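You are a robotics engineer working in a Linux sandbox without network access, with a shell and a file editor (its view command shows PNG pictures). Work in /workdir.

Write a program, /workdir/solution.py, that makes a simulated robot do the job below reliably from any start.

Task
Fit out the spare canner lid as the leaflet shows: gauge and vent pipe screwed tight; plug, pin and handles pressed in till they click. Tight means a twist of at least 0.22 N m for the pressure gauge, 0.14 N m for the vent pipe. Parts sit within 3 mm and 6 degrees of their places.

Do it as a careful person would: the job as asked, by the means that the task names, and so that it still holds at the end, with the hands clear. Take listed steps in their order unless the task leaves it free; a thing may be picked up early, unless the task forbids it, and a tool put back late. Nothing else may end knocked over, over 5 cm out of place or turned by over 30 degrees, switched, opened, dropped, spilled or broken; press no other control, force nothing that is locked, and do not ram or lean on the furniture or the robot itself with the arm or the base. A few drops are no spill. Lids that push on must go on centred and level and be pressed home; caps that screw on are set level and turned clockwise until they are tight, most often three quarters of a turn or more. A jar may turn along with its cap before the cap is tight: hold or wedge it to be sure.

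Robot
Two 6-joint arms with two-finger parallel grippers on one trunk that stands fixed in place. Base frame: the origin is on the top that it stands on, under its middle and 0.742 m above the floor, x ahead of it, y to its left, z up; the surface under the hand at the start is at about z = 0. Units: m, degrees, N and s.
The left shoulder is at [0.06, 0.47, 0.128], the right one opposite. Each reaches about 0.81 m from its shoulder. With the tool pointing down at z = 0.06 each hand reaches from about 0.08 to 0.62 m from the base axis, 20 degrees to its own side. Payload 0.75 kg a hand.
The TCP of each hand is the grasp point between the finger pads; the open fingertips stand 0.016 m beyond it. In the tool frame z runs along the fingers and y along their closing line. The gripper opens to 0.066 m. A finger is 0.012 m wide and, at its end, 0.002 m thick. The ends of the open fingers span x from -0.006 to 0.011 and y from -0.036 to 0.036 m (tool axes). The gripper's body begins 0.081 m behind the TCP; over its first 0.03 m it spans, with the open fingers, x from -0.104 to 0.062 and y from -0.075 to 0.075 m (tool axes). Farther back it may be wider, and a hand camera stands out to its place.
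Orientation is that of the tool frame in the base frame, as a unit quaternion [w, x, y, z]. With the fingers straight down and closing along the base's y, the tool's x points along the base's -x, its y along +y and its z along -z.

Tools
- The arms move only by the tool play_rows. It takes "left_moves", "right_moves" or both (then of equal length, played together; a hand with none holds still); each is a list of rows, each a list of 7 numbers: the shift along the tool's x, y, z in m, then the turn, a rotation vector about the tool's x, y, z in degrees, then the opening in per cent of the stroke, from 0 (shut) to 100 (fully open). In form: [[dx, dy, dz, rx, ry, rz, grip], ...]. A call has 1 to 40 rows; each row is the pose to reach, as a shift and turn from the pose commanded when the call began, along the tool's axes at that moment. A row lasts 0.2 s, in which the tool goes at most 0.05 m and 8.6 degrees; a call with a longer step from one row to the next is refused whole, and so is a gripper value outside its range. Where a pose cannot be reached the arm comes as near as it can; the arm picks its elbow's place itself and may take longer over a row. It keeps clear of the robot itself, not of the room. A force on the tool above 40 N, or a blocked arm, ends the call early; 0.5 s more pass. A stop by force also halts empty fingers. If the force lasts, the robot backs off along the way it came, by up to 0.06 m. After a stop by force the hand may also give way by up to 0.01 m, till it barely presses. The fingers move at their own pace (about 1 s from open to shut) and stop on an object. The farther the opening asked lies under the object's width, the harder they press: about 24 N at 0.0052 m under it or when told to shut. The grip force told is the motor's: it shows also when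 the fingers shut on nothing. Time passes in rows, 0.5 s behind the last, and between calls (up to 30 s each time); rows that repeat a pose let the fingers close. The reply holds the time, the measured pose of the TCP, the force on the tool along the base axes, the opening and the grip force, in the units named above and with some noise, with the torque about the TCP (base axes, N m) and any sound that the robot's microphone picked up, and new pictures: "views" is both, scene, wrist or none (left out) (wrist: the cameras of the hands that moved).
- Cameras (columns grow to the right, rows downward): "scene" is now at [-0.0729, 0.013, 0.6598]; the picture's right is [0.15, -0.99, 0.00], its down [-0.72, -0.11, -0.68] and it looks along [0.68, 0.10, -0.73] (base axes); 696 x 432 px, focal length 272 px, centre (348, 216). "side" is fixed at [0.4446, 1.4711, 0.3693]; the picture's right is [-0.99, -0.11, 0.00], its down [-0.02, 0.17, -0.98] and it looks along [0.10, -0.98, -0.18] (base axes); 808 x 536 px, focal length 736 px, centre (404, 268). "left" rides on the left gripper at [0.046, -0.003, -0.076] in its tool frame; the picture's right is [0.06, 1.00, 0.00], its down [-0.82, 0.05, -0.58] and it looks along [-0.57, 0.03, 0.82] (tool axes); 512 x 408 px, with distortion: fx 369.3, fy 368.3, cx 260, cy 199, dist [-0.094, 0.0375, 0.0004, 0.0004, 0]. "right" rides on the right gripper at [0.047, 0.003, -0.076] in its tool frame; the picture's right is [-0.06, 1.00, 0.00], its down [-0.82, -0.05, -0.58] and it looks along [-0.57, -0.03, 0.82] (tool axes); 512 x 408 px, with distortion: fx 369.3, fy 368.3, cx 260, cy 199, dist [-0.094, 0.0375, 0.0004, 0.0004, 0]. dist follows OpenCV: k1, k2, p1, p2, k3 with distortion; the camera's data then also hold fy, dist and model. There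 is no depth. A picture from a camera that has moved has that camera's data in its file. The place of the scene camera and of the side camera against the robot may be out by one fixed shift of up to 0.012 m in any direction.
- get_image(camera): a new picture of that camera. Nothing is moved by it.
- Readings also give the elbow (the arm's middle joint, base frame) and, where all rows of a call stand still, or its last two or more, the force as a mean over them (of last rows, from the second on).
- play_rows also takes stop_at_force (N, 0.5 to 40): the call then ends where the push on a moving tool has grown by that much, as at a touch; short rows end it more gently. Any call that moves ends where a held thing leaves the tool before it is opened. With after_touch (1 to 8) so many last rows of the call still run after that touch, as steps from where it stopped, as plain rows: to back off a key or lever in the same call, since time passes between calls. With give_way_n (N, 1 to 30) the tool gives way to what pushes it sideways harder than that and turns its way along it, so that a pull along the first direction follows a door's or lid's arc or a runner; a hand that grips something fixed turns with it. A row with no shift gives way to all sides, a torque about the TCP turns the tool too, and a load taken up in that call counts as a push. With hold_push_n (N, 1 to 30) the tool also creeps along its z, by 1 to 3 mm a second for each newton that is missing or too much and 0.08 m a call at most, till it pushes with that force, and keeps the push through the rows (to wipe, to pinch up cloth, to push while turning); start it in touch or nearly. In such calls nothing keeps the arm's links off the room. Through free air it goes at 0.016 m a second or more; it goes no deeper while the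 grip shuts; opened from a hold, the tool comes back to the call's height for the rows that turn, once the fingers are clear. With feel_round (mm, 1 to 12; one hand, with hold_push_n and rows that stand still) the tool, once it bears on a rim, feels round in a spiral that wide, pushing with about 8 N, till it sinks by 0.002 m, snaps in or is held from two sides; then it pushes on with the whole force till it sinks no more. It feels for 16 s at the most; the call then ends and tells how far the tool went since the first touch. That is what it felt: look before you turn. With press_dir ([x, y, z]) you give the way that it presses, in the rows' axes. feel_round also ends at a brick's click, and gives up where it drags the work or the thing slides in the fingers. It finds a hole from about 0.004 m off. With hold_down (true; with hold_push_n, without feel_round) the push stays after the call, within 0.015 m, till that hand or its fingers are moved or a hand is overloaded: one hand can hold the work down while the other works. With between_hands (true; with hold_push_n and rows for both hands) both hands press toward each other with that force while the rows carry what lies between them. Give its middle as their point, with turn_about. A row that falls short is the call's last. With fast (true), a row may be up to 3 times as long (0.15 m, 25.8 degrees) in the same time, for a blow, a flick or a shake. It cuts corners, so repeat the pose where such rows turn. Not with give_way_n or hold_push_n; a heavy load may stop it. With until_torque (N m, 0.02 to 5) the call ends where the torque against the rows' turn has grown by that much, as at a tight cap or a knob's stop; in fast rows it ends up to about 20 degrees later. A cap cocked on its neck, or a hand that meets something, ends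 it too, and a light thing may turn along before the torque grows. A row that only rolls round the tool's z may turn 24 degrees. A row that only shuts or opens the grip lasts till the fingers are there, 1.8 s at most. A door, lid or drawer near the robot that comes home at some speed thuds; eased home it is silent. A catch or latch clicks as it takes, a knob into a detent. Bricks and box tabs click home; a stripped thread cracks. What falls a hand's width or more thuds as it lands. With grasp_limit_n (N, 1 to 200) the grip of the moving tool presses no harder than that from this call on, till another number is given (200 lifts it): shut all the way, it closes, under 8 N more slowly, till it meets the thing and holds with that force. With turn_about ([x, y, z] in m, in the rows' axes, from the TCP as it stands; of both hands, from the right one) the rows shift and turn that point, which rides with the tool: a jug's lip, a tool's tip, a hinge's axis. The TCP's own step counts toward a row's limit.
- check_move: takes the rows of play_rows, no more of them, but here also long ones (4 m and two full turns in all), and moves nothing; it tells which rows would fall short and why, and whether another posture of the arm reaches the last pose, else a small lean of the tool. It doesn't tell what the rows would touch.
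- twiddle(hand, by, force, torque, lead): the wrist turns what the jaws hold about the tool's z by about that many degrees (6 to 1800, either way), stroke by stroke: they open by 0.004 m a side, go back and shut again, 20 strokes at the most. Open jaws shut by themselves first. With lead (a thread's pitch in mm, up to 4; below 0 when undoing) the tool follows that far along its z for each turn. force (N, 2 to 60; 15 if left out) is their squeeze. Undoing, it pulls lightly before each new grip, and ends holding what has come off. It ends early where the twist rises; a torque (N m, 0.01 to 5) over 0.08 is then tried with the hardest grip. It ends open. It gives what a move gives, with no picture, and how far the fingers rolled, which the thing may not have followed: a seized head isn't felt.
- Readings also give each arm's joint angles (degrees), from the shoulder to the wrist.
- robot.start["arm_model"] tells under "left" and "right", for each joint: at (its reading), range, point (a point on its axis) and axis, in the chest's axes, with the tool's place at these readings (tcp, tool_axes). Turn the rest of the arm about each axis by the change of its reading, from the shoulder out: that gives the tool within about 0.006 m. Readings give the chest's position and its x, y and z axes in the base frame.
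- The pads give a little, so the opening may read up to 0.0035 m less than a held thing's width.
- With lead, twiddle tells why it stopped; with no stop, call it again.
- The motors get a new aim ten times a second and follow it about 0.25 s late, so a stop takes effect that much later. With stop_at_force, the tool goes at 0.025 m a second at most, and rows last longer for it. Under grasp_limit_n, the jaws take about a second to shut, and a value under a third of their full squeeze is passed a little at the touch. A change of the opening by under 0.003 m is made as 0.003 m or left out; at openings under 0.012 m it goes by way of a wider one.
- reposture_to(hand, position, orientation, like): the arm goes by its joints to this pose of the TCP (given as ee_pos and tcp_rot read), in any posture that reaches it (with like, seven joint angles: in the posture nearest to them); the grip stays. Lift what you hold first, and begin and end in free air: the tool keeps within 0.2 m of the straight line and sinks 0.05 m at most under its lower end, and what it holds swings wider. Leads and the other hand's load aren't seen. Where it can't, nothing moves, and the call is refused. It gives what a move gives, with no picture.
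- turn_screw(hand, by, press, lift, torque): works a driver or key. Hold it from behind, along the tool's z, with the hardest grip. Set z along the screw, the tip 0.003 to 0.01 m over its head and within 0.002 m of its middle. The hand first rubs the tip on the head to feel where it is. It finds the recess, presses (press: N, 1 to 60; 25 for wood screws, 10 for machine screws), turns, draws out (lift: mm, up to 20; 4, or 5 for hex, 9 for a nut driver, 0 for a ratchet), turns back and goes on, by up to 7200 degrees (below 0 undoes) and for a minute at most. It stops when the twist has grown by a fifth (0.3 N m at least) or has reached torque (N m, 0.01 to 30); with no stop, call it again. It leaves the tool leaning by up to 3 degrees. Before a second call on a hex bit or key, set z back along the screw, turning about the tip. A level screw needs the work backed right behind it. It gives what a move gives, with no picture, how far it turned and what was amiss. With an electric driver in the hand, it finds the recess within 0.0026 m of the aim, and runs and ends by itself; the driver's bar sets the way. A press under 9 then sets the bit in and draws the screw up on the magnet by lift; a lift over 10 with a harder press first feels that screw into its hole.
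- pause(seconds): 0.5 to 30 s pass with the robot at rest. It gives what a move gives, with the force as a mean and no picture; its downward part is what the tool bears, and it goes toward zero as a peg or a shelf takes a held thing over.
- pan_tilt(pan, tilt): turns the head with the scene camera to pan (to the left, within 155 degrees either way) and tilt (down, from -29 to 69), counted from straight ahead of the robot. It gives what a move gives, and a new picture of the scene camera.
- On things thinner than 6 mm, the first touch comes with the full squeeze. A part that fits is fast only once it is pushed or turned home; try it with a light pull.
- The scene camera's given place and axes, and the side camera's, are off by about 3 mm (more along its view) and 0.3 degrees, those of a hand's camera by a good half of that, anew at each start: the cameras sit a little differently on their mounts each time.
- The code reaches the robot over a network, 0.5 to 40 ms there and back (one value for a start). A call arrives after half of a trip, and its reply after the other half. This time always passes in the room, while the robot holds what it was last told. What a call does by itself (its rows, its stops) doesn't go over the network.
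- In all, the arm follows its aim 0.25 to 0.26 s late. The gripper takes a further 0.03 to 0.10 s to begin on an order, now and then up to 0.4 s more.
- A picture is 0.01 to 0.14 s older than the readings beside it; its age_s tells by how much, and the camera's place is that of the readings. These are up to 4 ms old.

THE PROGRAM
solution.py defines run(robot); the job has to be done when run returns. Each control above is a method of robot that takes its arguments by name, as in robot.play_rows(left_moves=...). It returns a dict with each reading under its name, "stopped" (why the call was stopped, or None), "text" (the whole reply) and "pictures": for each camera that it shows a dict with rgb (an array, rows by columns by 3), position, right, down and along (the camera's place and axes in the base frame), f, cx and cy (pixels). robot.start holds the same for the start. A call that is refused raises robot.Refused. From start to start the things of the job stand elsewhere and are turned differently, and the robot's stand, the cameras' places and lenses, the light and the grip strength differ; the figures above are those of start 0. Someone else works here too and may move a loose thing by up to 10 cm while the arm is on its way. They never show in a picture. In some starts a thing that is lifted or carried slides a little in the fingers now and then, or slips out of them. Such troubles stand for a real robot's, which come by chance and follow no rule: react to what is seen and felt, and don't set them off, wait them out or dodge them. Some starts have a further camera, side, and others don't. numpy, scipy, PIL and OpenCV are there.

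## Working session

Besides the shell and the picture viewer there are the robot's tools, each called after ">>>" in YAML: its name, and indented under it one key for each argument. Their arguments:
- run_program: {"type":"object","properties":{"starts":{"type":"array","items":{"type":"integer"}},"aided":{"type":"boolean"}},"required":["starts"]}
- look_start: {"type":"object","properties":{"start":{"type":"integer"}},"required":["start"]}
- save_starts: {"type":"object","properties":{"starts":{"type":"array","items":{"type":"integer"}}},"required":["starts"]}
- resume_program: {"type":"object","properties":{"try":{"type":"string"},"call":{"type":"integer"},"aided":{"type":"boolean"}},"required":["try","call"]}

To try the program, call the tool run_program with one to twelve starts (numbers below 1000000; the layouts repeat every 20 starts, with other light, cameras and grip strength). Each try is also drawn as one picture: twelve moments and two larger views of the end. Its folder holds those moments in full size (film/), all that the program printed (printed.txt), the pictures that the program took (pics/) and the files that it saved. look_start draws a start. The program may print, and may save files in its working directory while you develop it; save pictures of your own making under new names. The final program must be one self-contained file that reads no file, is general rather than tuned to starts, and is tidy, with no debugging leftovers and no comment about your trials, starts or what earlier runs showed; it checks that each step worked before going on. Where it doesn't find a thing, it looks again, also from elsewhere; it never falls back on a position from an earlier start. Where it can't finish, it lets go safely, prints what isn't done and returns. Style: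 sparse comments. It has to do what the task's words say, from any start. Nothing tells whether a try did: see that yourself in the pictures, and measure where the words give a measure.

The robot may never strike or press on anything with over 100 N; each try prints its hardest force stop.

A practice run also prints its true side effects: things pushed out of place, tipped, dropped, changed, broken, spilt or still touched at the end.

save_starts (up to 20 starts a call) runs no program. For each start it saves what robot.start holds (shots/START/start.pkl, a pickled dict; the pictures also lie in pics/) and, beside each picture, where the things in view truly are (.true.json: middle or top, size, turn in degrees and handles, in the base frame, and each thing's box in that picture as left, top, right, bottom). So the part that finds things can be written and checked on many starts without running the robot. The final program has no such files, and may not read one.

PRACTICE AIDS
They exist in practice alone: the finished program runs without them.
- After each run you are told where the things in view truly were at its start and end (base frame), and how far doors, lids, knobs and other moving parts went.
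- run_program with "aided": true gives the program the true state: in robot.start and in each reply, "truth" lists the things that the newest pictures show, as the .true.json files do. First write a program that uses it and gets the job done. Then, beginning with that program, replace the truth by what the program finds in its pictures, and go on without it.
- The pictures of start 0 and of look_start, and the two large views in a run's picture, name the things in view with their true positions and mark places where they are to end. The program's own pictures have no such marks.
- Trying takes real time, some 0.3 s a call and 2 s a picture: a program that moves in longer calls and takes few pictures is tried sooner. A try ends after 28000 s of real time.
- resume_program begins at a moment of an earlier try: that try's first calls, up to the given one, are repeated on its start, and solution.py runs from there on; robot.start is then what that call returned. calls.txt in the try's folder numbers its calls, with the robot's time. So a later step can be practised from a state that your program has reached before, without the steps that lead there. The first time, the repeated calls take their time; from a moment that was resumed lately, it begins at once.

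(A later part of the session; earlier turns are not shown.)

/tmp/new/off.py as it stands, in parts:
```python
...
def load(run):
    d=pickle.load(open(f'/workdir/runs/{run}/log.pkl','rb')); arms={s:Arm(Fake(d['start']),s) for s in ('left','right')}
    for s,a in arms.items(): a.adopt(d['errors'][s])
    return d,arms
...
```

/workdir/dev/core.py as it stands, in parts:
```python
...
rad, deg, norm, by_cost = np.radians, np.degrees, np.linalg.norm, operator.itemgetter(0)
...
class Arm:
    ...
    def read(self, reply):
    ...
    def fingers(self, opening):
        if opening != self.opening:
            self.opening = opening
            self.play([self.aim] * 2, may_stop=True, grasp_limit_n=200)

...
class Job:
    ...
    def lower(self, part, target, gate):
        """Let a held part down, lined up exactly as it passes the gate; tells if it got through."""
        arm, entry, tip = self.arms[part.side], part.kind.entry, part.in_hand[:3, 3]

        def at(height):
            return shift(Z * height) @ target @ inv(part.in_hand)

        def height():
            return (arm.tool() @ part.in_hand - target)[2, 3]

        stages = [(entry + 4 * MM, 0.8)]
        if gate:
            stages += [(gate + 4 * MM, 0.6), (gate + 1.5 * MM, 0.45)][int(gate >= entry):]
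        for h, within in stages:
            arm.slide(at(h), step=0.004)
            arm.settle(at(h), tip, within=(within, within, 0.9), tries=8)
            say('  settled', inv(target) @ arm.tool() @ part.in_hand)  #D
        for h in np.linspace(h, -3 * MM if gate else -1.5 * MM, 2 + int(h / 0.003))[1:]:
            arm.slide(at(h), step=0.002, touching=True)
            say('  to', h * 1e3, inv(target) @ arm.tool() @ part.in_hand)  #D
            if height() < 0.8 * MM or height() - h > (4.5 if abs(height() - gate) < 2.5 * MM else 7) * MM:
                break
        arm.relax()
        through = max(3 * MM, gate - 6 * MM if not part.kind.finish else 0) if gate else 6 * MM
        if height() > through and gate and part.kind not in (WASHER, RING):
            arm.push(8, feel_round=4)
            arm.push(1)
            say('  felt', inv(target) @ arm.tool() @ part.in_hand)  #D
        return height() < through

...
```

```bash
cd /workdir/dev; cat tr.py; python3 tr.py 041_start89 1283 1325 | cut -c1-220; grep -n "reach" ../runs/041_start89/printed.txt | head
```

```text
from off import *
d=pickle.load(open(f'/workdir/runs/{sys.argv[1]}/log.pkl','rb')); last={}
for e in d['trace']:
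    p=last.get(e['side'],e); last[e['side']]=e
    if int(sys.argv[2])<=e['call']<=int(sys.argv[3]):
        f=lambda v,k=2:' '.join('%6.*f'%(k,x) for x in v)
        print(e['call'],e['side'][0],'n%2d'%e['n'],'daim',f(deg(e['a1']-e['a0'])),'|dq',f(deg(e['q']-p['q'])),'|lead',f(deg(e['a1']-e['q']+sag(e['q']))),'|p',f(e['tool'][:3,3]*1e3,1),'F',f(e['F'],1),'%.1f'%(e['gap']*1e3),' '.join(e['o']))
1283 r n 3 daim  -0.33   1.22   0.02   0.57  -0.55   0.27 |dq  -0.09   0.06   0.04   0.16  -0.32   0.61 |lead  -0.22   0.53  -0.01  -0.05  -0.09   0.24 |p  -80.4   -3.8   87.5 F    0.9   -1.6    1.4 13.5 
1284 r n 3 daim  -0.00   0.44   0.49  -0.80  -0.16   0.74 |dq  -0.03   0.35   0.12  -0.63  -0.13   0.74 |lead  -0.20   0.63   0.37  -0.21  -0.13   0.23 |p  -80.0   -3.3   85.2 F   -2.2   -1.3    5.7 13.5 
1285 r n 3 daim  -0.00   0.45   0.15  -0.46  -0.16   0.74 |dq   0.07   0.00   0.32  -0.73  -0.04   0.94 |lead  -0.27   1.07   0.19   0.06  -0.25   0.02 |p  -80.1   -3.6   84.9 F   -3.2   -6.3    9.9 13.5 
1286 r n 3 daim   0.32  -1.38  -0.25  -0.37   0.30   0.29 |dq  -0.02   0.01  -0.02  -0.00  -0.01  -0.01 |lead   0.07  -0.31  -0.03  -0.31   0.06   0.32 |p  -80.0   -3.5   84.9 F    0.1    0.7   -1.4 13.5 may_stop
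1287 r n 3 daim   0.00   0.00   0.00   0.00   0.00   0.00 |dq   1.13   1.72  -0.33  -1.66   3.03   4.14 |lead  -1.06  -2.02   0.30   1.36  -2.99  -3.82 |p  -81.4   -4.6   80.9 F    6.0    2.7    8.0 13.5 may_stop hold_pu
1288 r n 3 daim   0.00   0.00   0.00   0.00   0.00   0.00 |dq  -0.08  -0.15   0.06   0.17  -0.27  -0.10 |lead   0.13  -0.15  -0.11  -0.48   0.31   0.41 |p  -81.4   -4.7   81.0 F    6.2    4.1    2.7 13.5 may_stop hold_pu
1289 r n 2 daim   0.00   0.00   0.00   0.00   0.00   0.00 |dq   1.86  -0.04   0.28   1.19  -0.87  -0.02 |lead  -1.80  -0.27  -0.33  -1.51   0.92   0.34 |p  -98.8   -3.6   76.2 F   -0.4    3.0    0.2 29.4 may_stop grasp_l
1290 r n 8 daim   5.00  -4.87   2.14   4.36   4.27  -2.19 |dq   1.18  -0.97   0.91   1.42   0.91  -0.91 |lead   3.22  -4.18   0.90   2.35   3.97  -0.94 |p -106.1  -10.5   77.7 F    0.0    5.6   -2.4 29.4 
1291 r n 3 daim   0.00   0.00   0.00   0.00   0.00   0.00 |dq  -0.01  -0.07   0.11  -0.05  -0.07  -0.04 |lead  -0.56  -0.18  -0.42  -0.52   0.63   0.36 |p -106.1  -10.8   77.7 F   -0.9    4.8   -2.4 29.4 may_stop
1292 r n 8 daim   5.07  -4.79   1.84   4.41   4.43  -2.27 |dq   0.00  -0.03   0.02   0.01   0.00  -0.01 |lead   4.50  -4.94   1.40   3.89   5.03  -1.91 |p -106.1  -10.9   77.8 F   -0.5    3.9   -3.2 29.4 
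1293 r n 3 daim   0.00   0.00   0.00   0.00   0.00   0.00 |dq   0.02  -0.02   0.02   0.02   0.01  -0.01 |lead  -0.55  -0.15  -0.41  -0.51   0.55   0.34 |p -106.2  -11.0   77.9 F   -0.1    4.0   -3.1 29.4 may_stop
1294 r n 8 daim   5.07  -4.79   1.83   4.42   4.44  -2.28 |dq   0.00   0.00   0.00   0.00   0.00   0.00 |lead   4.52  -4.94   1.42   3.91   4.99  -1.93 |p -106.2  -11.0   77.9 F    0.3    4.0   -3.2 29.4 
1295 r n 3 daim   0.00   0.00   0.00   0.00   0.00   0.00 |dq   0.01   0.02  -0.06   0.03   0.02  -0.04 |lead  -0.52  -0.16  -0.33  -0.51   0.51   0.37 |p -106.3  -10.8   78.0 F    0.3    3.1   -3.5 29.4 may_stop
1296 r n 8 daim   5.07  -4.79   1.83   4.41   4.44  -2.27 |dq   0.00  -0.01  -0.00   0.01   0.00  -0.02 |lead   4.54  -4.93   1.50   3.89   4.94  -1.88 |p -106.3  -10.8   78.1 F    0.4    4.3   -2.1 29.4 
1297 r n 3 daim   0.00   0.00   0.00   0.00   0.00   0.00 |dq   0.02  -0.02   0.02   0.02   0.01  -0.01 |lead  -0.51  -0.12  -0.33  -0.50   0.46   0.36 |p -106.4  -10.9   78.2 F    0.8    3.9   -2.8 29.4 may_stop
1298 r n 8 daim   5.07  -4.79   1.82   4.41   4.45  -2.27 |dq   0.00  -0.01  -0.00   0.01   0.00  -0.02 |lead   4.55  -4.90   1.50   3.90   4.91  -1.90 |p -106.4  -10.9   78.3 F   -0.7    3.1   -2.9 29.4 
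1299 r n 3 daim   0.00   0.00   0.00   0.00   0.00   0.00 |dq   0.01  -0.01  -0.01   0.02   0.01  -0.02 |lead  -0.50  -0.11  -0.30  -0.49   0.42   0.35 |p -106.5  -10.9   78.4 F    0.9    3.5   -1.8 29.4 may_stop
1300 r n 8 daim   5.07  -4.78   1.82   4.40   4.45  -2.27 |dq   0.00  -0.01   0.02  -0.01  -0.00   0.01 |lead   4.56  -4.88   1.49   3.92   4.88  -1.93 |p -106.5  -11.0   78.4 F   -0.5    2.3   -3.7 29.4 
1301 r n 3 daim   0.00   0.00   0.00   0.00   0.00   0.00 |dq   0.02  -0.05   0.04   0.02   0.02  -0.01 |lead  -0.49  -0.05  -0.32  -0.48   0.38   0.35 |p -106.6  -11.2   78.6 F   -0.1    3.6   -2.8 29.4 may_stop
1302 r n 8 daim   5.07  -4.79   1.81   4.41   4.46  -2.27 |dq   0.00   0.00   0.00   0.00   0.00   0.00 |lead   4.58  -4.84   1.49   3.92   4.84  -1.92 |p -106.6  -11.2   78.6 F   -0.6    3.0   -2.9 29.4 
1303 r n 3 daim   0.00   0.00   0.00   0.00   0.00   0.00 |dq   0.00  -0.03   0.02   0.01   0.00  -0.01 |lead  -0.47  -0.02  -0.32  -0.46   0.35   0.34 |p -106.6  -11.3   78.7 F    0.0    2.3   -2.0 29.4 may_stop
1304 r n 8 daim   5.07  -4.79   1.81   4.40   4.47  -2.27 |dq   0.01  -0.01  -0.01   0.02   0.01  -0.02 |lead   4.59  -4.80   1.49   3.92   4.81  -1.92 |p -106.7  -11.3   78.8 F    0.4    2.8   -1.5 29.4 
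1305 r n 3 daim   0.00   0.00   0.00   0.00   0.00   0.00 |dq   0.00  -0.01  -0.00   0.01   0.00  -0.02 |lead  -0.44  -0.01  -0.30  -0.45   0.33   0.34 |p -106.7  -11.3   78.9 F    0.6    2.3   -2.7 29.4 may_stop
1306 r n 8 daim   5.07  -4.79   1.80   4.40   4.47  -2.27 |dq   0.01   0.00  -0.00   0.01   0.01   0.00 |lead   4.61  -4.80   1.51   3.94   4.79  -1.94 |p -106.8  -11.3   78.9 F   -0.4    2.5   -3.1 29.4 
1307 r n 3 daim   0.00   0.00   0.00   0.00   0.00   0.00 |dq   0.00  -0.01  -0.00   0.01   0.00  -0.02 |lead  -0.41   0.00  -0.28  -0.44   0.31   0.34 |p -106.8  -11.3   79.0 F   -0.8    1.7   -2.2 29.4 may_stop
1308 r n 8 daim   5.07  -4.78   1.80   4.40   4.47  -2.27 |dq   0.00  -0.03   0.02   0.01   0.00  -0.01 |lead   4.65  -4.75   1.50   3.96   4.78  -1.93 |p -106.8  -11.4   79.1 F    0.2    2.2   -1.7 29.4 
1309 r n 3 daim   0.00   0.00   0.00   0.00   0.00   0.00 |dq  -0.03  -0.06   0.12  -0.24  -0.15   0.10 |lead  -0.36   0.06  -0.39  -0.18   0.44   0.22 |p -106.7  -11.3   79.2 F   -0.5    2.7   -1.7 29.4 may_stop
1310 r n 8 daim   5.07  -4.81   1.83   4.40   4.46  -2.28 |dq   0.00  -0.01  -0.00   0.01   0.00  -0.02 |lead   4.71  -4.73   1.45   4.21   4.90  -2.03 |p -106.7  -11.3   79.3 F   -0.9    1.9   -2.2 29.4 
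1311 r n 3 daim   0.00   0.00   0.00   0.00   0.00   0.00 |dq   0.00  -0.01  -0.00   0.01   0.00  -0.02 |lead  -0.34   0.07  -0.36  -0.18   0.41   0.23 |p -106.7  -11.3   79.4 F   -0.3    2.2   -1.8 29.4 may_stop
1312 r n 8 daim   5.07  -4.81   1.83   4.40   4.46  -2.28 |dq   0.01   0.00  -0.00   0.01   0.01   0.00 |lead   4.72  -4.73   1.47   4.21   4.86  -2.05 |p -106.8  -11.3   79.4 F   -0.9    2.3   -1.9 29.4 
1313 r n 3 daim   0.00   0.00   0.00   0.00   0.00   0.00 |dq   0.00  -0.01  -0.00   0.01   0.00  -0.02 |lead  -0.32   0.08  -0.34  -0.18   0.38   0.24 |p -106.8  -11.3   79.5 F   -0.3    1.8   -1.0 29.4 may_stop
1314 r n 8 daim   5.07  -4.80   1.82   4.40   4.47  -2.27 |dq   0.00  -0.01  -0.00   0.01   0.00  -0.02 |lead   4.75  -4.71   1.49   4.20   4.85  -2.02 |p -106.8  -11.3   79.6 F   -0.2    2.9   -2.9 29.4 
1315 r n 3 daim   0.00   0.00   0.00   0.00   0.00   0.00 |dq   0.01  -0.01  -0.01   0.02   0.01  -0.02 |lead  -0.31   0.09  -0.31  -0.19   0.35   0.24 |p -106.9  -11.3   79.7 F   -1.4    2.2   -2.4 29.4 may_stop
1316 r n 8 daim   5.07  -4.80   1.82   4.39   4.47  -2.27 |dq   0.02   0.06  -0.15   0.24   0.14  -0.13 |lead   4.74  -4.77   1.66   3.96   4.68  -1.90 |p -106.9  -11.3   79.7 F   -0.4    1.7   -1.3 29.4 
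1317 r n 3 daim   0.00   0.00   0.00   0.00   0.00   0.00 |dq   0.03  -0.02   0.14  -0.31   0.01   0.30 |lead  -0.33   0.10  -0.43   0.13   0.32  -0.07 |p -106.9  -11.4   79.8 F    0.2    1.3    0.0 29.4 may_stop
1318 r n 8 daim   5.08  -4.79   1.81   4.37   4.47  -2.25 |dq   0.01  -0.01  -0.01   0.02   0.01  -0.02 |lead   4.74  -4.68   1.39   4.48   4.78  -2.30 |p -107.0  -11.4   79.9 F   -0.2    2.1   -2.3 29.4 
1319 r n 3 daim   0.00   0.00   0.00   0.00   0.00   0.00 |dq   0.00  -0.01   0.02  -0.01  -0.00   0.01 |lead  -0.31   0.11  -0.43   0.13   0.30  -0.08 |p -107.0  -11.5   79.9 F    0.5    1.1   -2.6 29.4 may_stop
1320 r n 8 daim   5.08  -4.78   1.81   4.37   4.48  -2.25 |dq   0.00  -0.01  -0.00   0.01   0.00  -0.02 |lead   4.77  -4.66   1.38   4.49   4.77  -2.31 |p -107.0  -11.5   80.0 F   -0.4    1.4   -1.1 29.4 
1321 r n 3 daim   0.00   0.00   0.00   0.00   0.00   0.00 |dq   0.01  -0.01  -0.01   0.02   0.01  -0.02 |lead  -0.31   0.11  -0.40   0.10   0.27  -0.06 |p -107.1  -11.5   80.1 F   -0.4    1.4   -1.0 29.4 may_stop
1322 r n 8 daim   5.08  -4.78   1.80   4.37   4.48  -2.25 |dq   0.00   0.00   0.00   0.00   0.00   0.00 |lead   4.77  -4.67   1.41   4.47   4.75  -2.31 |p -107.1  -11.5   80.1 F    0.8    2.0   -1.2 29.4 
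1323 r n34 daim -91.25 -44.78 -17.54  77.13  50.95 -118.14 |dq -90.70 -44.52 -17.88  76.57  51.46 -117.89 |lead  -0.84  -0.77   0.03   0.46  -0.09  -0.30 |p   38.4 -422.6  332.1 F   -0.7    1.2   -2.0 29.4 
1324 l n16 daim -42.06  22.85  21.55 -12.45 -15.62 -27.97 |dq -41.30  22.59  21.14 -12.17 -15.40 -28.01 |lead  -0.06   0.59   0.19  -0.10   0.18  -0.02 |p  -69.3  255.7  131.4 F    1.3   -0.3    2.6 66.0 
1325 l n 1 daim   0.00   0.00   0.00   0.00   0.00   0.00 |dq  -0.03  -0.07   0.07   0.03  -0.09   0.01 |lead  -0.04   0.66   0.12  -0.13   0.27  -0.03 |p  -69.4  255.8  131.3 F    0.0   -0.3    1.7 66.0 views
```

```bash
cd /workdir/runs; for s in 90 96; do echo == $s; grep -v "  to\|settled\|dial\|pre \|at \[\|sight" 041_start$s/log.txt | cut -c1-170 | awk '/before 2/{f=1} /before 3/{f=0} f'; done
```

```text
== 90
319|1104|698 MARK before 2
338|1192|769 examine vent pipe 3 (0.58) (106.26 317.23 25.94) true-est (-0.26 -0.23 -0.94) tilt 90/89.7 yaw 163.0
338|1198|769 plan vent pipe 2.60 (0, 47, 6, 0) direct
349|1215|792 grip [0.0 -0.5 1.4 -0.3 -0.2 0.1] 25.50 27.00 30.90
352|1219|796 held 0.71 184 [0.0 0.1 -0.1 -0.0 -1.2 0.0] 25.50 true-est (-0.09 -0.50 0.97) tilt 90/89.1 yaw 161.0
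354|1228|802 held 0.59 181 [-0.1 0.1 -0.2 -0.2 -0.9 0.0] 24.80 true-est (2.26 0.89 0.59) tilt 1/0.8 yaw 59.0
354|1228|802 aside 0.58 452 (-0.87 0.00 -0.00)
374|1266|836 lid (0.59) 448 [-0.8 -0.5 -0.0 -0.0 -0.0 -0.0] true (0 0) 0
374|1271|836 examine vent pipe 3 (0.49 0.60) (-0.78 71.72 78.85) true-est (0.78 0.28 0.15) tilt 0/0.7 yaw 61.0
374|1271|836 off [-0.2 0.3 3.6 1.0 -0.1 164.4] 0.68
374|1271|836 window -4 72
381|1291|853   stroke 75.25 (-0.74 71.34 74.21) 0.06 24.10
390|1306|864   stroke 150.43 (0.52 73.75 72.66) 0.09 24.50
396|1319|873   stroke 225.88 (-0.88 70.98 76.88) 0.04 25.90
401|1332|880   stroke 301.46 (0.24 72.35 73.62) 0.08 24.10
408|1345|890   stroke 376.74 (0.21 73.06 74.28) 0.07 24.50
413|1356|898   stroke 451.84 (-0.45 71.93 74.42) 0.12 25.90
418|1369|906   stroke 526.87 (-0.32 71.63 74.96) 0.09 24.10
422|1381|912   stroke 602.56 (0.49 73.39 74.05) 0.07 24.50
426|1392|919   stroke 677.64 (-0.52 72.10 73.78) 0.14 25.90
430|1404|926   stroke 753.00 (0.37 73.01 73.51) 0.11 24.10
435|1418|934   stroke 828.37 (-0.78 71.27 75.37) 0.08 25.20
442|1431|943   stroke 903.88 (-0.98 71.47 75.15) 0.08 25.90
449|1446|953   stroke 979.57 (-0.58 71.66 73.42) 0.10 24.50
458|1460|964   stroke 1054.98 (-1.19 70.80 77.26) 0.11 25.50
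463|1477|974   stroke 1130.38 (2.90 76.19 74.92) 0.23 24.80
468|1485|980   STOPPED stopped in row 3 (left hand): the torque grew by the amount asked; the commanded pose is now the measured one
469|1487|981     step 2.45 0.35
470|1489|982     step 4.36 0.37
471|1492|982     step 6.50 0.46
472|1494|983     step 8.33 0.44
473|1496|984     step 10.30 0.42
474|1498|985     step 12.22 0.42
475|1500|986     step 14.35 0.39
476|1502|987     step 16.57 0.35
476|1502|987   stroke 1151.05 (-1.05 73.11 75.84) 0.46 25.90
477|1509|990   STOPPED stopped in row 9 (left hand): the held thing left the tool; the commanded pose is now the measured one
478|1510|991     step 72.64 0.07
479|1512|992     step 74.31 0.07
479|1512|992   stroke 1208.79 (10.82 84.04 76.79) 0.07 0.00
487|1524|1001 TROUBLE vent pipe missed
496|1541|1017 lid (0.12 0.51 0.51 0.51) 653 [4.8 -19.4 -0.0 -0.0 -0.0 -1.4] true (5 -19) -1
496|1544|1017 examine vent pipe 3 (0.10 0.57) (6.42 52.68 75.15) true-est (0.58 0.32 -0.15) tilt 0/1.0 yaw 60.0
496|1544|1017 off [-0.2 -0.3 -0.1 -0.8 -0.7 -100.9] 0.96
497|1552|1030 window -68 8
504|1565|1046   STOPPED stopped in row 3 (right hand): the torque grew by the amount asked; the commanded pose is now the measured one
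505|1568|1047     step -61.86 0.37
506|1570|1048     step -59.62 0.38
507|1572|1048     step -57.81 0.41
508|1574|1049     step -55.95 0.40
509|1576|1050     step -53.84 0.39
510|1578|1051     step -51.86 0.38
511|1580|1052     step -49.82 0.37
512|1582|1053     step -47.82 0.31
512|1582|1053   stroke 20 (7.42 50.54 75.36) 0.41 25.90
513|1587|1055   STOPPED stopped in row 9 (right hand): the torque grew by the amount asked; the commanded pose is now the measured one
514|1589|1056     step -0.44 0.04
515|1591|1057     step 1.51 0.25
516|1593|1058     step 1.60 1.07
516|1593|1058   stroke 69.42 (8.67 44.81 75.72) 1.07 16.40
525|1614|1076 lid (0.17 0.66 0.65 0.65) 492 [5.2 -15.1 -0.0 -0.0 -0.0 -8.8] true (5 -15) -9
525|1618|1076 examine vent pipe 3 (0.17 0.60) (16.66 56.47 74.50) true-est (-0.66 -0.47 0.50) tilt 0/1.4 yaw 52.0
525|1618|1076 off [0.3 -0.0 -0.8 -1.2 -1.0 -98.7] 1.40
== 96
423|864|512 MARK before 2
440|944|580 examine vent pipe 3 (0.70) (137.24 396.57 13.63) true-est (-0.24 0.43 0.37) tilt 90/89.7 yaw -41.0
440|953|580 plan vent pipe 3.01 (0, -54, 6, 0) direct
446|965|596 grip [0.5 -0.6 1.1 0.3 -0.0 0.1] 25.80 27.00 33.20
449|970|600 held 0.74 257 [1.2 0.1 1.2 0.0 -0.1 0.0] 25.80 true-est (-0.10 -0.34 -0.91) tilt 90/89.7 yaw 160.0
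451|980|609 held 0.65 257 [0.0 0.0 0.0 0.1 0.5 0.0] 25.80 true-est (-0.62 0.02 -0.13) tilt 0/0.5 yaw -1.0
451|981|609 aside 0.49 199 (0.07 -0.05 0.00)
470|1013|639 lid (0.66) 410 [-0.2 0.0 0.0 0.0 -0.0 0.0] true (0 0) 0
470|1014|639 examine vent pipe 3 (0.71) (-0.12 72.02 78.69) true-est (0.12 -0.02 0.31) tilt 0/0.4 yaw -1.0
470|1014|639 off [0.0 0.1 3.4 0.5 -0.2 136.3] 0.41
470|1014|639 window -16 60
476|1029|653   stroke 75.99 (0.11 72.01 74.09) 0.08 25.80
483|1043|662   stroke 151.49 (-0.37 71.40 74.57) 0.07 24.00
490|1057|672   stroke 227.09 (-0.28 71.71 75.08) 0.09 25.20
495|1070|680   stroke 302.73 (-0.18 72.02 74.76) 0.08 25.80
499|1084|686   stroke 378.39 (-0.57 71.54 74.77) 0.07 24.00
503|1095|693   stroke 453.83 (-0.57 71.64 74.37) 0.10 25.50
507|1106|700   stroke 529.21 (0.11 72.53 74.18) 0.05 25.80
511|1119|707   stroke 605.15 (-0.27 71.53 73.86) 0.06 24.00
515|1129|714   stroke 680.55 (-0.18 71.92 73.78) 0.09 25.50
520|1140|721   stroke 756.16 (0.23 72.34 73.95) 0.04 25.80
525|1153|729   stroke 831.76 (-0.96 71.22 74.87) 0.10 24.30
530|1166|737   stroke 907.37 (-0.27 72.04 75.05) 0.09 25.50
534|1178|744   stroke 982.90 (0.92 73.16 75.13) 0.07 25.80
540|1193|752   stroke 1058.82 (0.03 72.25 73.95) 0.08 24.30
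544|1203|759   STOPPED stopped in row 5 (left hand): the torque grew by the amount asked; the commanded pose is now the measured one
545|1205|760     step 10.64 0.42
546|1207|761     step 12.43 0.43
547|1209|762     step 14.80 0.44
548|1211|762     step 16.90 0.39
549|1213|763     step 18.70 0.41
550|1215|764     step 21.23 0.24
551|1217|765     step 23.19 0.12
552|1219|766     step 25.48 0.02
552|1219|766   stroke 1100.08 (0.54 76.10 73.74) 0.44 24.90
553|1226|769   stroke 1134.83 (10.33 83.69 72.87) -0.05 10.20
560|1237|778   STOPPED stopped in row 4 (left hand): the torque grew by the amount asked; the commanded pose is now the measured one
561|1239|779     step 3.79 0.39
562|1242|780     step 5.69 0.39
563|1247|781     step 7.91 0.27
564|1250|782     step 10.40 0.23
565|1252|783     step 12.17 0.34
566|1255|784     step 14.29 0.11
567|1257|784     step 15.87 0.28
568|1259|785     step 17.98 0.17
568|1259|785   stroke 1169.13 (-1.34 76.42 73.63) 0.39 23.10
569|1264|788   STOPPED stopped in row 6 (left hand): the held thing left the tool; the commanded pose is now the measured one
570|1265|789     step 59.01 0.06
571|1266|790     step 60.59 0.09
572|1267|790     step 62.59 0.07
572|1267|790   stroke 1213.74 (7.49 81.60 72.34) 0.09 0.00
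579|1278|799 TROUBLE vent pipe missed
588|1299|819 lid (0.14 0.56 0.56 0.56) 624 [2.5 -16.2 0.0 0.0 -0.0 -0.9] true (2 -16) -1
588|1302|819 examine vent pipe 3 (0.12 0.71) (3.45 55.69 75.45) true-est (0.55 0.31 -0.45) tilt 0/0.5 yaw -2.0
588|1302|819 off [-0.1 -0.3 0.1 -0.4 -0.4 -84.9] 0.52
588|1302|819 window -16 60
594|1318|836   STOPPED stopped in row 4 (left hand): the torque grew by the amount asked; the commanded pose is now the measured one
595|1320|838     step 3.79 0.42
596|1322|838     step 5.69 0.45
597|1324|839     step 7.73 0.42
598|1327|840     step 9.85 0.40
599|1329|841     step 11.88 0.46
600|1331|842     step 13.45 0.44
601|1333|843     step 15.43 0.49
601|1333|843   stroke 31.75 (3.60 57.28 73.53) 0.49 25.20
610|1348|862 lid (0.65) 424 [2.4 -16.2 0.0 0.0 -0.0 -0.9] true (3 -16) -1
610|1349|862 examine vent pipe 3 (0.71) (3.52 56.01 75.92) true-est (0.48 -0.01 -0.92) tilt 0/0.1 yaw -2.0
610|1349|862 off [0.0 0.2 0.6 -0.1 -0.1 -67.9] 0.09
```

```bash
cd /workdir/runs; cat > ../dev/tq.py <<'E'
import sys,glob,re
for pat in sys.argv[1:]:
  for f in sorted(glob.glob(f'/workdir/runs/{pat}*/log.txt')):
    k=None; out={1:'',2:''}
    for l in open(f):
        w=l.split()
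        if 'MARK' in l: k=int(w[-1])
        if k in out:
            if w[1]=='stroke': out[k]+=' %s%d:%s'%(']' if out[k] and out[k][-1]==',' else '',float(w[2]),w[-2][1:] if w[-2][0]=='0' else w[-2])
            if w[1]=='step': out[k]+='%s%s,'%('' if out[k] and out[k][-1]==',' else ' [',w[-1][1:] if w[-1][0]=='0' else w[-1])
            if w[1]=='window': out[k]+=' W'
    for k in out:
        s=out[k]; free=[float(x) for x in re.findall(r' \d+:(-?\d*\.\d+)',s)]
        print(f.split('/')[3][4:],'gv'[k-1],'free %.2f..%.2f'%(min(free,default=0),max(free,default=0)),re.sub(r'( \d+:-?\d*\.\d+)+( \d+:-?\d*\.\d+)',r'\2',s)[:230])
E
python3 ../dev/tq.py 039 041 | sort -k2,2 -s
```

```text
start39 g free 0.08..0.14  W 1055:.09 [.16,.54,.76, ]1103:.76
start60 g free 0.10..0.14  W 924:.14 [.32,.61, ]1087:.61
start63 g free 0.05..0.12  W 909:.12 [.32,.57, ]1086:.57
start64 g free 0.08..0.12  W 913:.12 [.10,.36,.60, ]1079:.60
start65 g free 0.07..0.14  W 1045:.14 [.17,.41,.64, ]1090:.64
start66 g free 0.06..0.12  W 926:.12 [.08,.36,.63, ]1089:.63
start68 g free 0.08..0.13  W 920:.10 [.12,.43,.64, ]1088:.64
start71 g free 0.00..0.00 
start73 g free 0.08..0.15  W 925:.11 [.15,.43,.72, ]1088:.72
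start74 g free 0.06..0.10  W 914:.09 [.23,.43,.71, ]1087:.71
start75 g free 0.09..0.43  W 1107:.43 [.12,.51,.67, ]1127:.67
start78 g free 0.09..0.14  W 914:.09 [.30,.59, ]1086:.59
start81 g free 0.09..0.13  W 915:.10 [.39,.59, ]1087:.59
start82 g free 0.04..0.13  W 909:.04 [.43,.64, ]1087:.64
start85 g free 0.09..0.13  W 1045:.10 [.28,.57, ]1087:.57
start86 g free 0.10..0.14  W 926:.11 [.21,.48,.74, ]1102:.74
start87 g free 0.09..0.12  W 924:.12 [.49,.61, ]1087:.61
start89 g free 0.09..0.12  W 919:.09 [.13,.40,.71, ]1089:.71
start90 g free 0.09..0.14  W 925:.09 [.16,.37,.64, ]1088:.64
start91 g free 0.08..0.11  W 924:.11 [.19,.47,.70, ]1088:.70
start92 g free 0.06..0.11  W 924:.11 [.20,.53,.69, ]1103:.69
start94 g free 0.07..0.12  W 916:.07 [.13,.45,.68, ]1089:.68
start96 g free 0.09..0.12  W 915:.11 [.24,.49,.67, ]1089:.67
start97 g free 0.10..0.14  W 1107:.14 [.28,.44,.64, ]1235:.64
start39 v free 0.04..0.20  W 1048:.20 [.32,.47, ]1091:.47
start60 v free 0.01..0.12  W 1059:.05 [.33,.33,.38,.05,.20,.08,.16,.15, ]1104:.38 1136:.01 [.38,.51, ]1156:.51
start63 v free 0.07..0.15  W 1059:.10 [.34,.43,.40,.40,.41,.37,.04,.21, ]1134:.43 [.43, ]1154:.43
start64 v free 0.08..0.14  W 1060:.08 [.32,.45, ]1136:.45 [.47, ]1166:.47
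start65 v free 0.06..0.14  W 1054:.07 [.29,.43,
start66 v free 0.03..0.13  W 1134:.11 [.43,.51, ]1167:.51
start68 v free 0.09..0.15  W 1054:.13 [.49, ]1087:.49
start71 v free 0.07..0.13  W 1007:.07 [.30,.28,.32,.34,.43,.46, ]1090:.46
start73 v free 0.05..0.15  W 1060:.15 [.40,.49, ]1098:.49
start74 v free 0.05..0.14  W 1058:.10 [.37,.42,.38,.42,.41,.35,.31,.19, ]1136:.42 [.47, ]1156:.47
start75 v free 0.04..0.11  W 1033:.08 [.41,.42,.42,.47, ]1093:.47
start78 v free 0.07..0.13  W 1052:.10 [.52, ]1097:.52
start81 v free 0.06..0.14  W 1055:.14 [.24,.37,.31,.43,.42,.43,.48, ]1123:.48
start82 v free 0.04..0.13  W 1058:.06 [.29,.27,.37,.37,.38,.39,.04,.24, ]1135:.39 [.31,.48, ]1155:.48
start85 v free 0.01..0.12  W 1057:.06 [.42,.37,.36,.37,.38,.08,.22,.11, ]1108:.42 1208:.01 [.43, ]1237:.43
start86 v free 0.04..0.12  W 1057:.07 [.35,.62, ]1121:.62
start87 v free -0.01..0.13  W 1058:.12 [.27,.40,.26,.28,.33,.34,.33,.32, ]1123:.40 1199:.11 [.22,.37,.35,.41,.38,.40,.40,.39, ]1223:.41 1274:-0.01 [.23,.37, ]1294:.37
start89 v free 0.03..0.13  W 1055:.12 [.39,.44,.44,.38,.43,.40,.37,.40, ]1117:.44 [.47, ]1137:.47
start90 v free 0.04..0.23  W 1130:.23 [.35,.37,.46,.44,.42,.42,.39,.35, ]1151:.46 [.07,.07, ]1208:.07 W [.37,.38,.41,.40,.39,.38,.37,.31, ]20:.41 [.04,.25,1.07, ]69:1.07
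start91 v free 0.04..0.12  W 1057:.08 [.32,.33,.39,.39,.38,.46, ]1121:.46
start92 v free 0.05..0.31  W 1032:.11 [.41,.38,.39,.11,.24,.09,.21,.26, ]1093:.41 1113:.31 [.41,.50, ]1153:.50
start94 v free 0.05..0.14  W 1059:.06 [.56, ]1091:.56
start96 v free -0.05..0.10  W 1058:.08 [.42,.43,.44,.39,.41,.24,.12,.02, ]1100:.44 1134:-0.05 [.39,.39,.27,.23,.34,.11,.28,.17, ]1169:.39 [.06,.09,.07, ]1213:.09 W [.42,.45,.42,.40,.46,.44,.49, ]31:.49
start97 v free 0.06..0.34  W 1089:.21 [.30,.41,.41,.45,.41,.43,.45,.39, ]1123:.45 1254:.34 [.17,.46, ]1276:.46
```

```bash
cd /workdir/dev; cat > rel.py <<'E'
from off import *
for pat in sys.argv[1:]:
  for f in sorted(glob.glob(f'/workdir/runs/{pat}*/log.pkl')):
    d=pickle.load(open(f,'rb')); tr=d['trace']; marks=sorted((m['call'],k) for k,m in d['marks'].items()); txt=open(f.replace('.pkl','.txt')).read(); line=''
    for i in range(3,len(tr)):
        e,p=tr[i],tr[i-1]
        if 'grasp_limit_n' in e['o'] and e['gap']>p['gap']+.003 and p['gap']>.003 and e['side']==p['side']:
            dp=norm((e['tool']-p['tool'])[:3,3])*1e3; felt='feel_round' in tr[i-2]['o']; k=[m[1][7:] for m in marks if m[0]<=e['call']][-1:]
            st=felt and any(l.startswith('%d|'%tr[i-2]['call']) and 'STOPPED' in l for l in txt.split('\n'))
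            if felt or dp>5: line+=' %s%s%s:%.0f'%(k[0] if k else '-','F' if felt else '','s' if st else '',dp)
    print(f.split('/')[3],line); del d
E
python3 rel.py 039 041; grep -h STOPPED ../runs/04*/log.txt ../runs/039*/log.txt | sed 's/.*hand): //; s/[0-9.]\+/N/g' | sort | uniq -c
```

```text
039_start39 
039_start60  2:8
039_start63  2Fs:1 6Fs:1
039_start64  1F:6
039_start65 
039_start66  1F:6 2Fs:0
039_start68 
039_start71  2Fs:0
039_start73  1F:14 2Fs:0 7Fs:2
039_start74  1Fs:1 9Fs:2
039_start75  1:6 8Fs:1
039_start78  2Fs:1 6Fs:1
041_start81  1Fs:1
041_start82  1Fs:1 2Fs:1
041_start85  2:7 2:8
041_start86 
041_start87  1Fs:0 1:6 2:14 6Fs:2
041_start89  1F:4 1Fs:2 7F:18 8Fs:1
041_start90  1Fs:1 2:9
041_start91  1Fs:1 3Fs:0 7Fs:0
041_start92  1:6 2:6 8Fs:0
041_start94  2Fs:1
041_start96  2:14
041_start97  2:11
     24 it sank and bears again, or is held from two sides; the commanded pose is now the measured one
     10 the held thing left the tool; the commanded pose is now the measured one
     62 the torque grew by the amount asked; the commanded pose is now the measured one
```

```bash
cd /workdir/runs; for s in 82 87 90 92 94 97; do echo == $s; grep -B7 -A5 "TROUBLE" 041_start$s/log.txt | grep -v "dial\|sight\|stroke\|step" | cut -c1-150 | grep -v "^--" | awk '/vent pipe missed/{next}1' | head -48; done
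```

```text
== 82
430|623|284 plan gauge 3.84 (3, 54, 6, 180) direct
432|632|348 pre 0.76 224 0.78 [-0.5 0.2 0.1 0.6 0.1 0.8] [-0.1 -0.2 -0.1 0.1 -0.1 0.3]
436|636|353 at [-0.2 0.6 -0.3 0.2 -0.2 -0.2]
437|638|355 grip [-0.3 0.4 -0.3 0.3 -0.2 -0.3] 54.30 56.00 22.70
440|645|359 held 0.63 346 [11.0 -0.5 2.7 1.4 7.0 -0.1] 54.70 true-est (-1.32 0.47 -0.54) tilt 105/106.2 yaw 55.0
440|645|359 TROUBLE gauge it is sliding out of the fingers
451|671|381 examine gauge 3 (0.76) (169.43 -376.88 19.48) true-est (-1.43 0.88 -0.48) tilt 100/100.4 yaw 55.0
804|788|381 plan gauge 4.28 (1, -47, 6, 0) set down [140.0 -430.0 0.0 0.0 0.0 0.0]
806|797|443 pre 0.77 226 0.77 [-0.4 -0.5 -0.6 0.2 0.0 0.2] [-0.2 -0.1 -0.4 0.1 0.0 -0.0]
== 87
93|407|243 MARK before 1
99|430|264 examine gauge 3 (0.76) (103.67 -372.61 20.78) true-est (0.33 0.61 -0.78) tilt 104/104.0 yaw -22.0
135|629|264 plan gauge 4.35 (1, -54, 9, 0) set down [50.0 -430.0 0.0 0.0 0.0 0.0]
138|652|318 pre 0.19 243 0.56 [-0.4 0.9 -0.9 1.4 0.5 1.2] [-0.1 0.0 -0.0 0.0 0.0 0.0]
138|652|318 TROUBLE gauge it has moved
146|677|343 examine gauge 3 (0.78) (130.06 -374.97 20.15) true-est (-0.06 -0.03 -0.15) tilt 104/103.8 yaw -15.0
185|749|343 plan gauge 4.39 (1, -54, 9, 0) set down [50.0 -430.0 0.0 0.0 0.0 0.0]
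188|770|393 pre 0.24 244 0.57 [-0.6 -0.0 1.3 -1.7 0.6 1.8] [-0.2 0.0 -0.1 0.0 0.0 0.1]
188|770|393 TROUBLE gauge it has moved
196|790|414 examine gauge 3 (0.75) (160.12 -378.46 19.00) true-est (-0.12 0.46 -1.00) tilt 102/101.6 yaw 0.0
235|857|414 plan gauge 4.13 (1, -47, 9, 0) set down [50.0 -430.0 0.0 0.0 0.0 0.0]
237|874|461 pre 0.75 231 0.75 [-0.2 -0.3 -0.1 -0.2 -0.1 0.6] [0.1 -0.0 -0.1 -0.1 -0.2 0.5]
== 90
175|741|410 held 0.76 339 [-1.0 -0.2 1.1 -0.2 -0.8 0.1] 52.50 true-est (-0.31 -0.18 0.37) tilt 1/1.0 yaw -84.0
175|741|410 aside 0.65 362 (-0.14 -0.25 -0.00)
176|743|412   settled [-0.6 -0.0 10.7 -0.1 0.1 -0.3]
185|753|421   settled [-1.2 -0.3 9.1 -0.0 0.5 0.1]
186|754|422   to 4.40 [-2.1 0.2 6.9 0.2 0.8 0.1]
187|756|423   to 0.70 [-2.1 0.2 6.5 0.2 0.9 0.1]
190|798|443   felt [-6.0 4.5 3.1 1.1 2.1 0.4]
193|804|447 TROUBLE gauge it slipped
207|843|479 examine gauge 3 (0.63) (-56.20 -247.58 50.44) true-est (0.20 0.58 0.56) tilt 0/0.4 yaw -55.0
207|844|479 plan gauge -0.21 (0, 0, 13, 180) direct
211|854|495 pre 0.59 126 0.60 [-0.6 1.0 -2.4 0.5 -1.0 -0.2] [-0.5 0.3 -0.9 0.2 0.0 0.1]
216|858|501 at [0.2 0.6 0.2 -0.1 -0.0 -0.2]
477|1509|990   STOPPED stopped in row 9 (left hand): the held thing left the tool; the commanded pose is now the measured one
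496|1541|1017 lid (0.12 0.51 0.51 0.51) 653 [4.8 -19.4 -0.0 -0.0 -0.0 -1.4] true (5 -19) -1
496|1544|1017 examine vent pipe 3 (0.10 0.57) (6.42 52.68 75.15) true-est (0.58 0.32 -0.15) tilt 0/1.0 yaw 60.0
496|1544|1017 off [-0.2 -0.3 -0.1 -0.8 -0.7 -100.9] 0.96
497|1552|1030 window -68 8
504|1565|1046   STOPPED stopped in row 3 (right hand): the torque grew by the amount asked; the commanded pose is now the measured one
569|1708|1162 MARK before 4
575|1737|1178 examine ring 3 (0.72) (25.23 234.83 24.42) true-est (-0.23 0.17 -0.42) tilt 0/0.6 yaw -90.0
575|1744|1178 plan ring 1.09 (0, 12, 6, 0) direct
578|1754|1194 pre 0.72 301 0.72 [-0.0 0.3 -0.2 0.6 -0.1 0.0] [-0.0 0.1 -0.2 0.3 -0.0 0.0]
580|1757|1198 at [-0.1 0.5 0.3 -0.0 0.2 0.1]
581|1759|1199 grip [-0.6 1.3 1.1 -0.2 -0.0 -0.3] 42.30 45.00 31.30
582|1761|1201   STOPPED stopped in row 4 (left hand): the held thing left the tool; the commanded pose is now the measured one
582|1761|1201 TROUBLE ring stopped in row 4 (left hand): the held thing left the tool; the commanded pose is now the measured one
592|1790|1231 examine ring 3 (0.72) (25.95 234.78 23.97) true-est (0.05 0.22 0.03) tilt 0/0.1 yaw -90.0
592|1793|1231 plan ring 1.26 (0, 12, 6, 0) direct
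595|1806|1250 pre 0.70 303 0.71 [-0.2 -0.5 -0.1 -0.4 0.9 0.0] [-0.1 -0.2 -0.1 -0.2 0.3 0.0]
601|1811|1258 at [-0.4 0.2 -0.0 0.2 -0.5 0.1]
602|1814|1259 grip [0.3 1.7 -0.6 -0.3 -0.3 -0.1] 43.40 45.00 31.40
800|2221|1634 examine pin 3 (0.89) (-65.60 -3.04 67.83) true-est (-0.40 0.04 0.17) tilt 0/0.8 yaw 155.0
800|2221|1634 off [0.2 -0.1 1.0 -0.7 -0.5 -105.9] 0.79
808|2229|1647   push 10 [-4.6 -0.4 -0.7 0.1 -1.4 -0.1] (2.00 3.70 3.20)
809|2232|1648   push 17 [-6.1 -0.5 -0.5 0.1 -2.9 -0.1] (-0.40 1.30 14.60)
810|2234|1649   push 24 [-7.0 -0.2 -0.2 -0.0 -4.0 -0.1] (-1.50 -1.00 22.50)
811|2236|1650   push 30 [-7.7 -0.3 -0.4 0.1 -4.6 -0.1] (-1.60 -3.30 31.70)
812|2238|1651   push 30 [-7.8 -0.2 -0.4 0.1 -4.6 -0.1] (-3.20 -5.30 31.50)
814|2243|1654 TROUBLE pin it does not click
823|2257|1674 lid (0.60) 617 [5.4 -14.4 -0.0 -0.0 -0.0 -9.0] true (5 -14) -9
823|2257|1674 examine pin 3 (0.83) (-65.54 -3.08 67.47) true-est (-0.46 0.08 0.53) tilt 0/1.3 yaw 158.0
823|2257|1674 off [0.3 -0.2 0.6 -0.6 -1.2 -56.6] 1.31
828|2264|1684   push 10 [-0.2 -0.4 -0.8 0.2 -0.4 -0.0] (0.20 0.50 13.40)
829|2267|1685   push 17 [-0.1 -0.4 -0.9 0.1 -1.0 -0.1] (0.00 0.20 17.00)
== 92
92|388|243 MARK before 1
98|416|258 examine gauge 3 (0.81) (201.24 -149.59 12.09) true-est (-0.24 0.59 -1.09) tilt 90/90.1 yaw 33.0
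124|582|258 plan gauge 5.47 (1, 75, 9, 180) set down [50.0 -450.0 0.0 0.0 0.0 0.0]
126|599|298 pre 0.77 168 0.78 [-0.7 0.4 -0.3 1.9 0.5 -2.5] [-0.4 -0.7 0.2 0.2 0.2 -0.4]
135|608|308 at [3.7 0.1 1.1 -0.2 0.3 -0.1]
135|608|308 TROUBLE gauge something is in the way
143|629|324 examine gauge 3 (0.81) (201.33 -149.44 11.64) true-est (-0.33 0.44 -0.64) tilt 90/90.5 yaw 33.0
166|689|324 plan gauge 6.82 (1, -90, 6, 0) set down [-80.5 -213.7 23.5 29.6 -110.4 -110.4]
168|705|362 pre 0.80 307 0.81 [-0.2 0.8 0.3 0.2 -0.0 0.4] [0.1 0.4 0.5 -0.1 -0.1 0.3]
== 94
633|1476|1030   to -1.50 [-0.9 -0.1 1.7 -0.4 -0.0 -0.1]
643|1497|1051 examine weight 3 (0.64) (131.53 453.25 13.91) true-est (-0.53 0.75 1.09) tilt 101/101.4 yaw -67.0
643|1501|1051 plan weight 3.36 (0, 62, 6, 0) direct
646|1511|1064 pre 0.60 343 0.63 [0.1 -0.2 0.0 -0.1 0.3 -0.0] [0.2 -0.1 -0.0 -0.0 0.1 -0.0]
650|1515|1070 at [0.2 0.2 0.7 0.1 0.4 -0.2]
651|1516|1071 grip [-0.2 0.1 0.5 -0.1 0.1 -0.2] 24.80 26.00 32.90
653|1520|1074   STOPPED stopped in row 6 (left hand): the held thing left the tool; the commanded pose is now the measured one
653|1520|1074 TROUBLE weight stopped in row 6 (left hand): the held thing left the tool; the commanded pose is now the measured one
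662|1538|1092 examine weight 3 (0.70) (128.13 434.43 14.07) true-est (-0.13 -0.43 0.93) tilt 101/101.5 yaw -97.0
716|1607|1092 plan weight 4.59 (0, 75, 4, 0) direct
719|1615|1134 pre 0.50 409 0.63 [1.6 -0.7 -0.6 -0.8 -1.4 0.0] [0.4 -0.1 -0.2 -0.2 -0.0 0.0]
721|1618|1138 at [-0.4 0.0 -0.6 0.3 -0.0 -0.0]
722|1620|1139 grip [-0.3 -0.2 0.3 0.2 0.0 0.1] 24.80 26.00 33.10
== 97
510|1477|1004 examine ring 3 (0.72) (25.03 235.22 24.82) true-est (-0.03 -0.22 -0.82) tilt 0/0.3 yaw -90.0
510|1479|1004 plan ring 0.47 (0, 0, 6, 0) direct
513|1487|1016 pre 0.71 298 0.71 [-0.5 0.5 0.8 1.8 1.0 0.0] [-0.2 0.3 0.4 0.4 0.3 0.0]
522|1494|1026 at [-0.1 -0.2 -0.0 0.0 -0.1 -0.2]
523|1497|1028 grip [-0.4 -0.8 -0.2 0.2 -0.1 0.0] 44.00 45.00 24.30
526|1501|1032 held 0.72 376 [0.3 -0.0 0.1 -0.0 0.7 0.0] 44.00 true-est (-0.12 -0.29 -1.21) tilt 0/0.8 yaw -90.0
527|1503|1034   STOPPED stopped in row 6 (left hand): the held thing left the tool; the commanded pose is now the measured one
527|1503|1034 TROUBLE ring stopped in row 6 (left hand): the held thing left the tool; the commanded pose is now the measured one
556|1584|1116 examine ring 3 (0.75) (26.38 231.18 25.10) true-est (-0.38 -0.18 -1.10) tilt 0/0.2 yaw -90.0
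556|1588|1116 plan ring 0.70 (0, 0, 9, 0) direct
847|2176|1669   push 10 [-1.8 -0.4 -2.5 0.1 -0.3 0.1] (-1.90 0.30 15.40)
848|2178|1670   SOUND heard snap
848|2178|1670   push 17 [-0.8 -0.4 -1.7 0.2 -0.2 0.2] (-2.20 2.80 17.70)
850|2182|1674 MARK before 9
858|2202|1694 examine handle 3 (0.81) (-37.46 -271.84 21.79) true-est (0.46 -0.16 1.21) tilt 0/3.9 yaw -115.0
858|2203|1694 plan handle 0.41 (0, 0, 4, 180) direct
861|2213|1708 pre 0.75 227 0.72 [-3.9 -1.3 -2.4 -5.9 -4.1 0.1] [-0.7 -0.4 -0.3 -1.5 -0.1 0.1]
861|2213|1708 TROUBLE handle it has moved
869|2233|1726 examine handle 3 (0.75) (-38.01 -271.41 21.83) true-est (1.01 -0.59 1.17) tilt 0/0.5 yaw -115.0
869|2234|1726 plan handle 0.36 (0, 0, 6, 0) direct
872|2241|1737 pre 0.91 153 0.74 [0.9 0.1 -1.5 -0.0 -0.5 -0.5] [0.2 0.7 -0.9 2.3 -0.1 -0.3]
878|2246|1744 at [-0.1 0.4 -0.0 0.0 -0.3 0.1]
879|2247|1745 grip [-0.5 1.4 -0.5 -0.3 -0.4 0.1] 29.30 30.00 23.80
```

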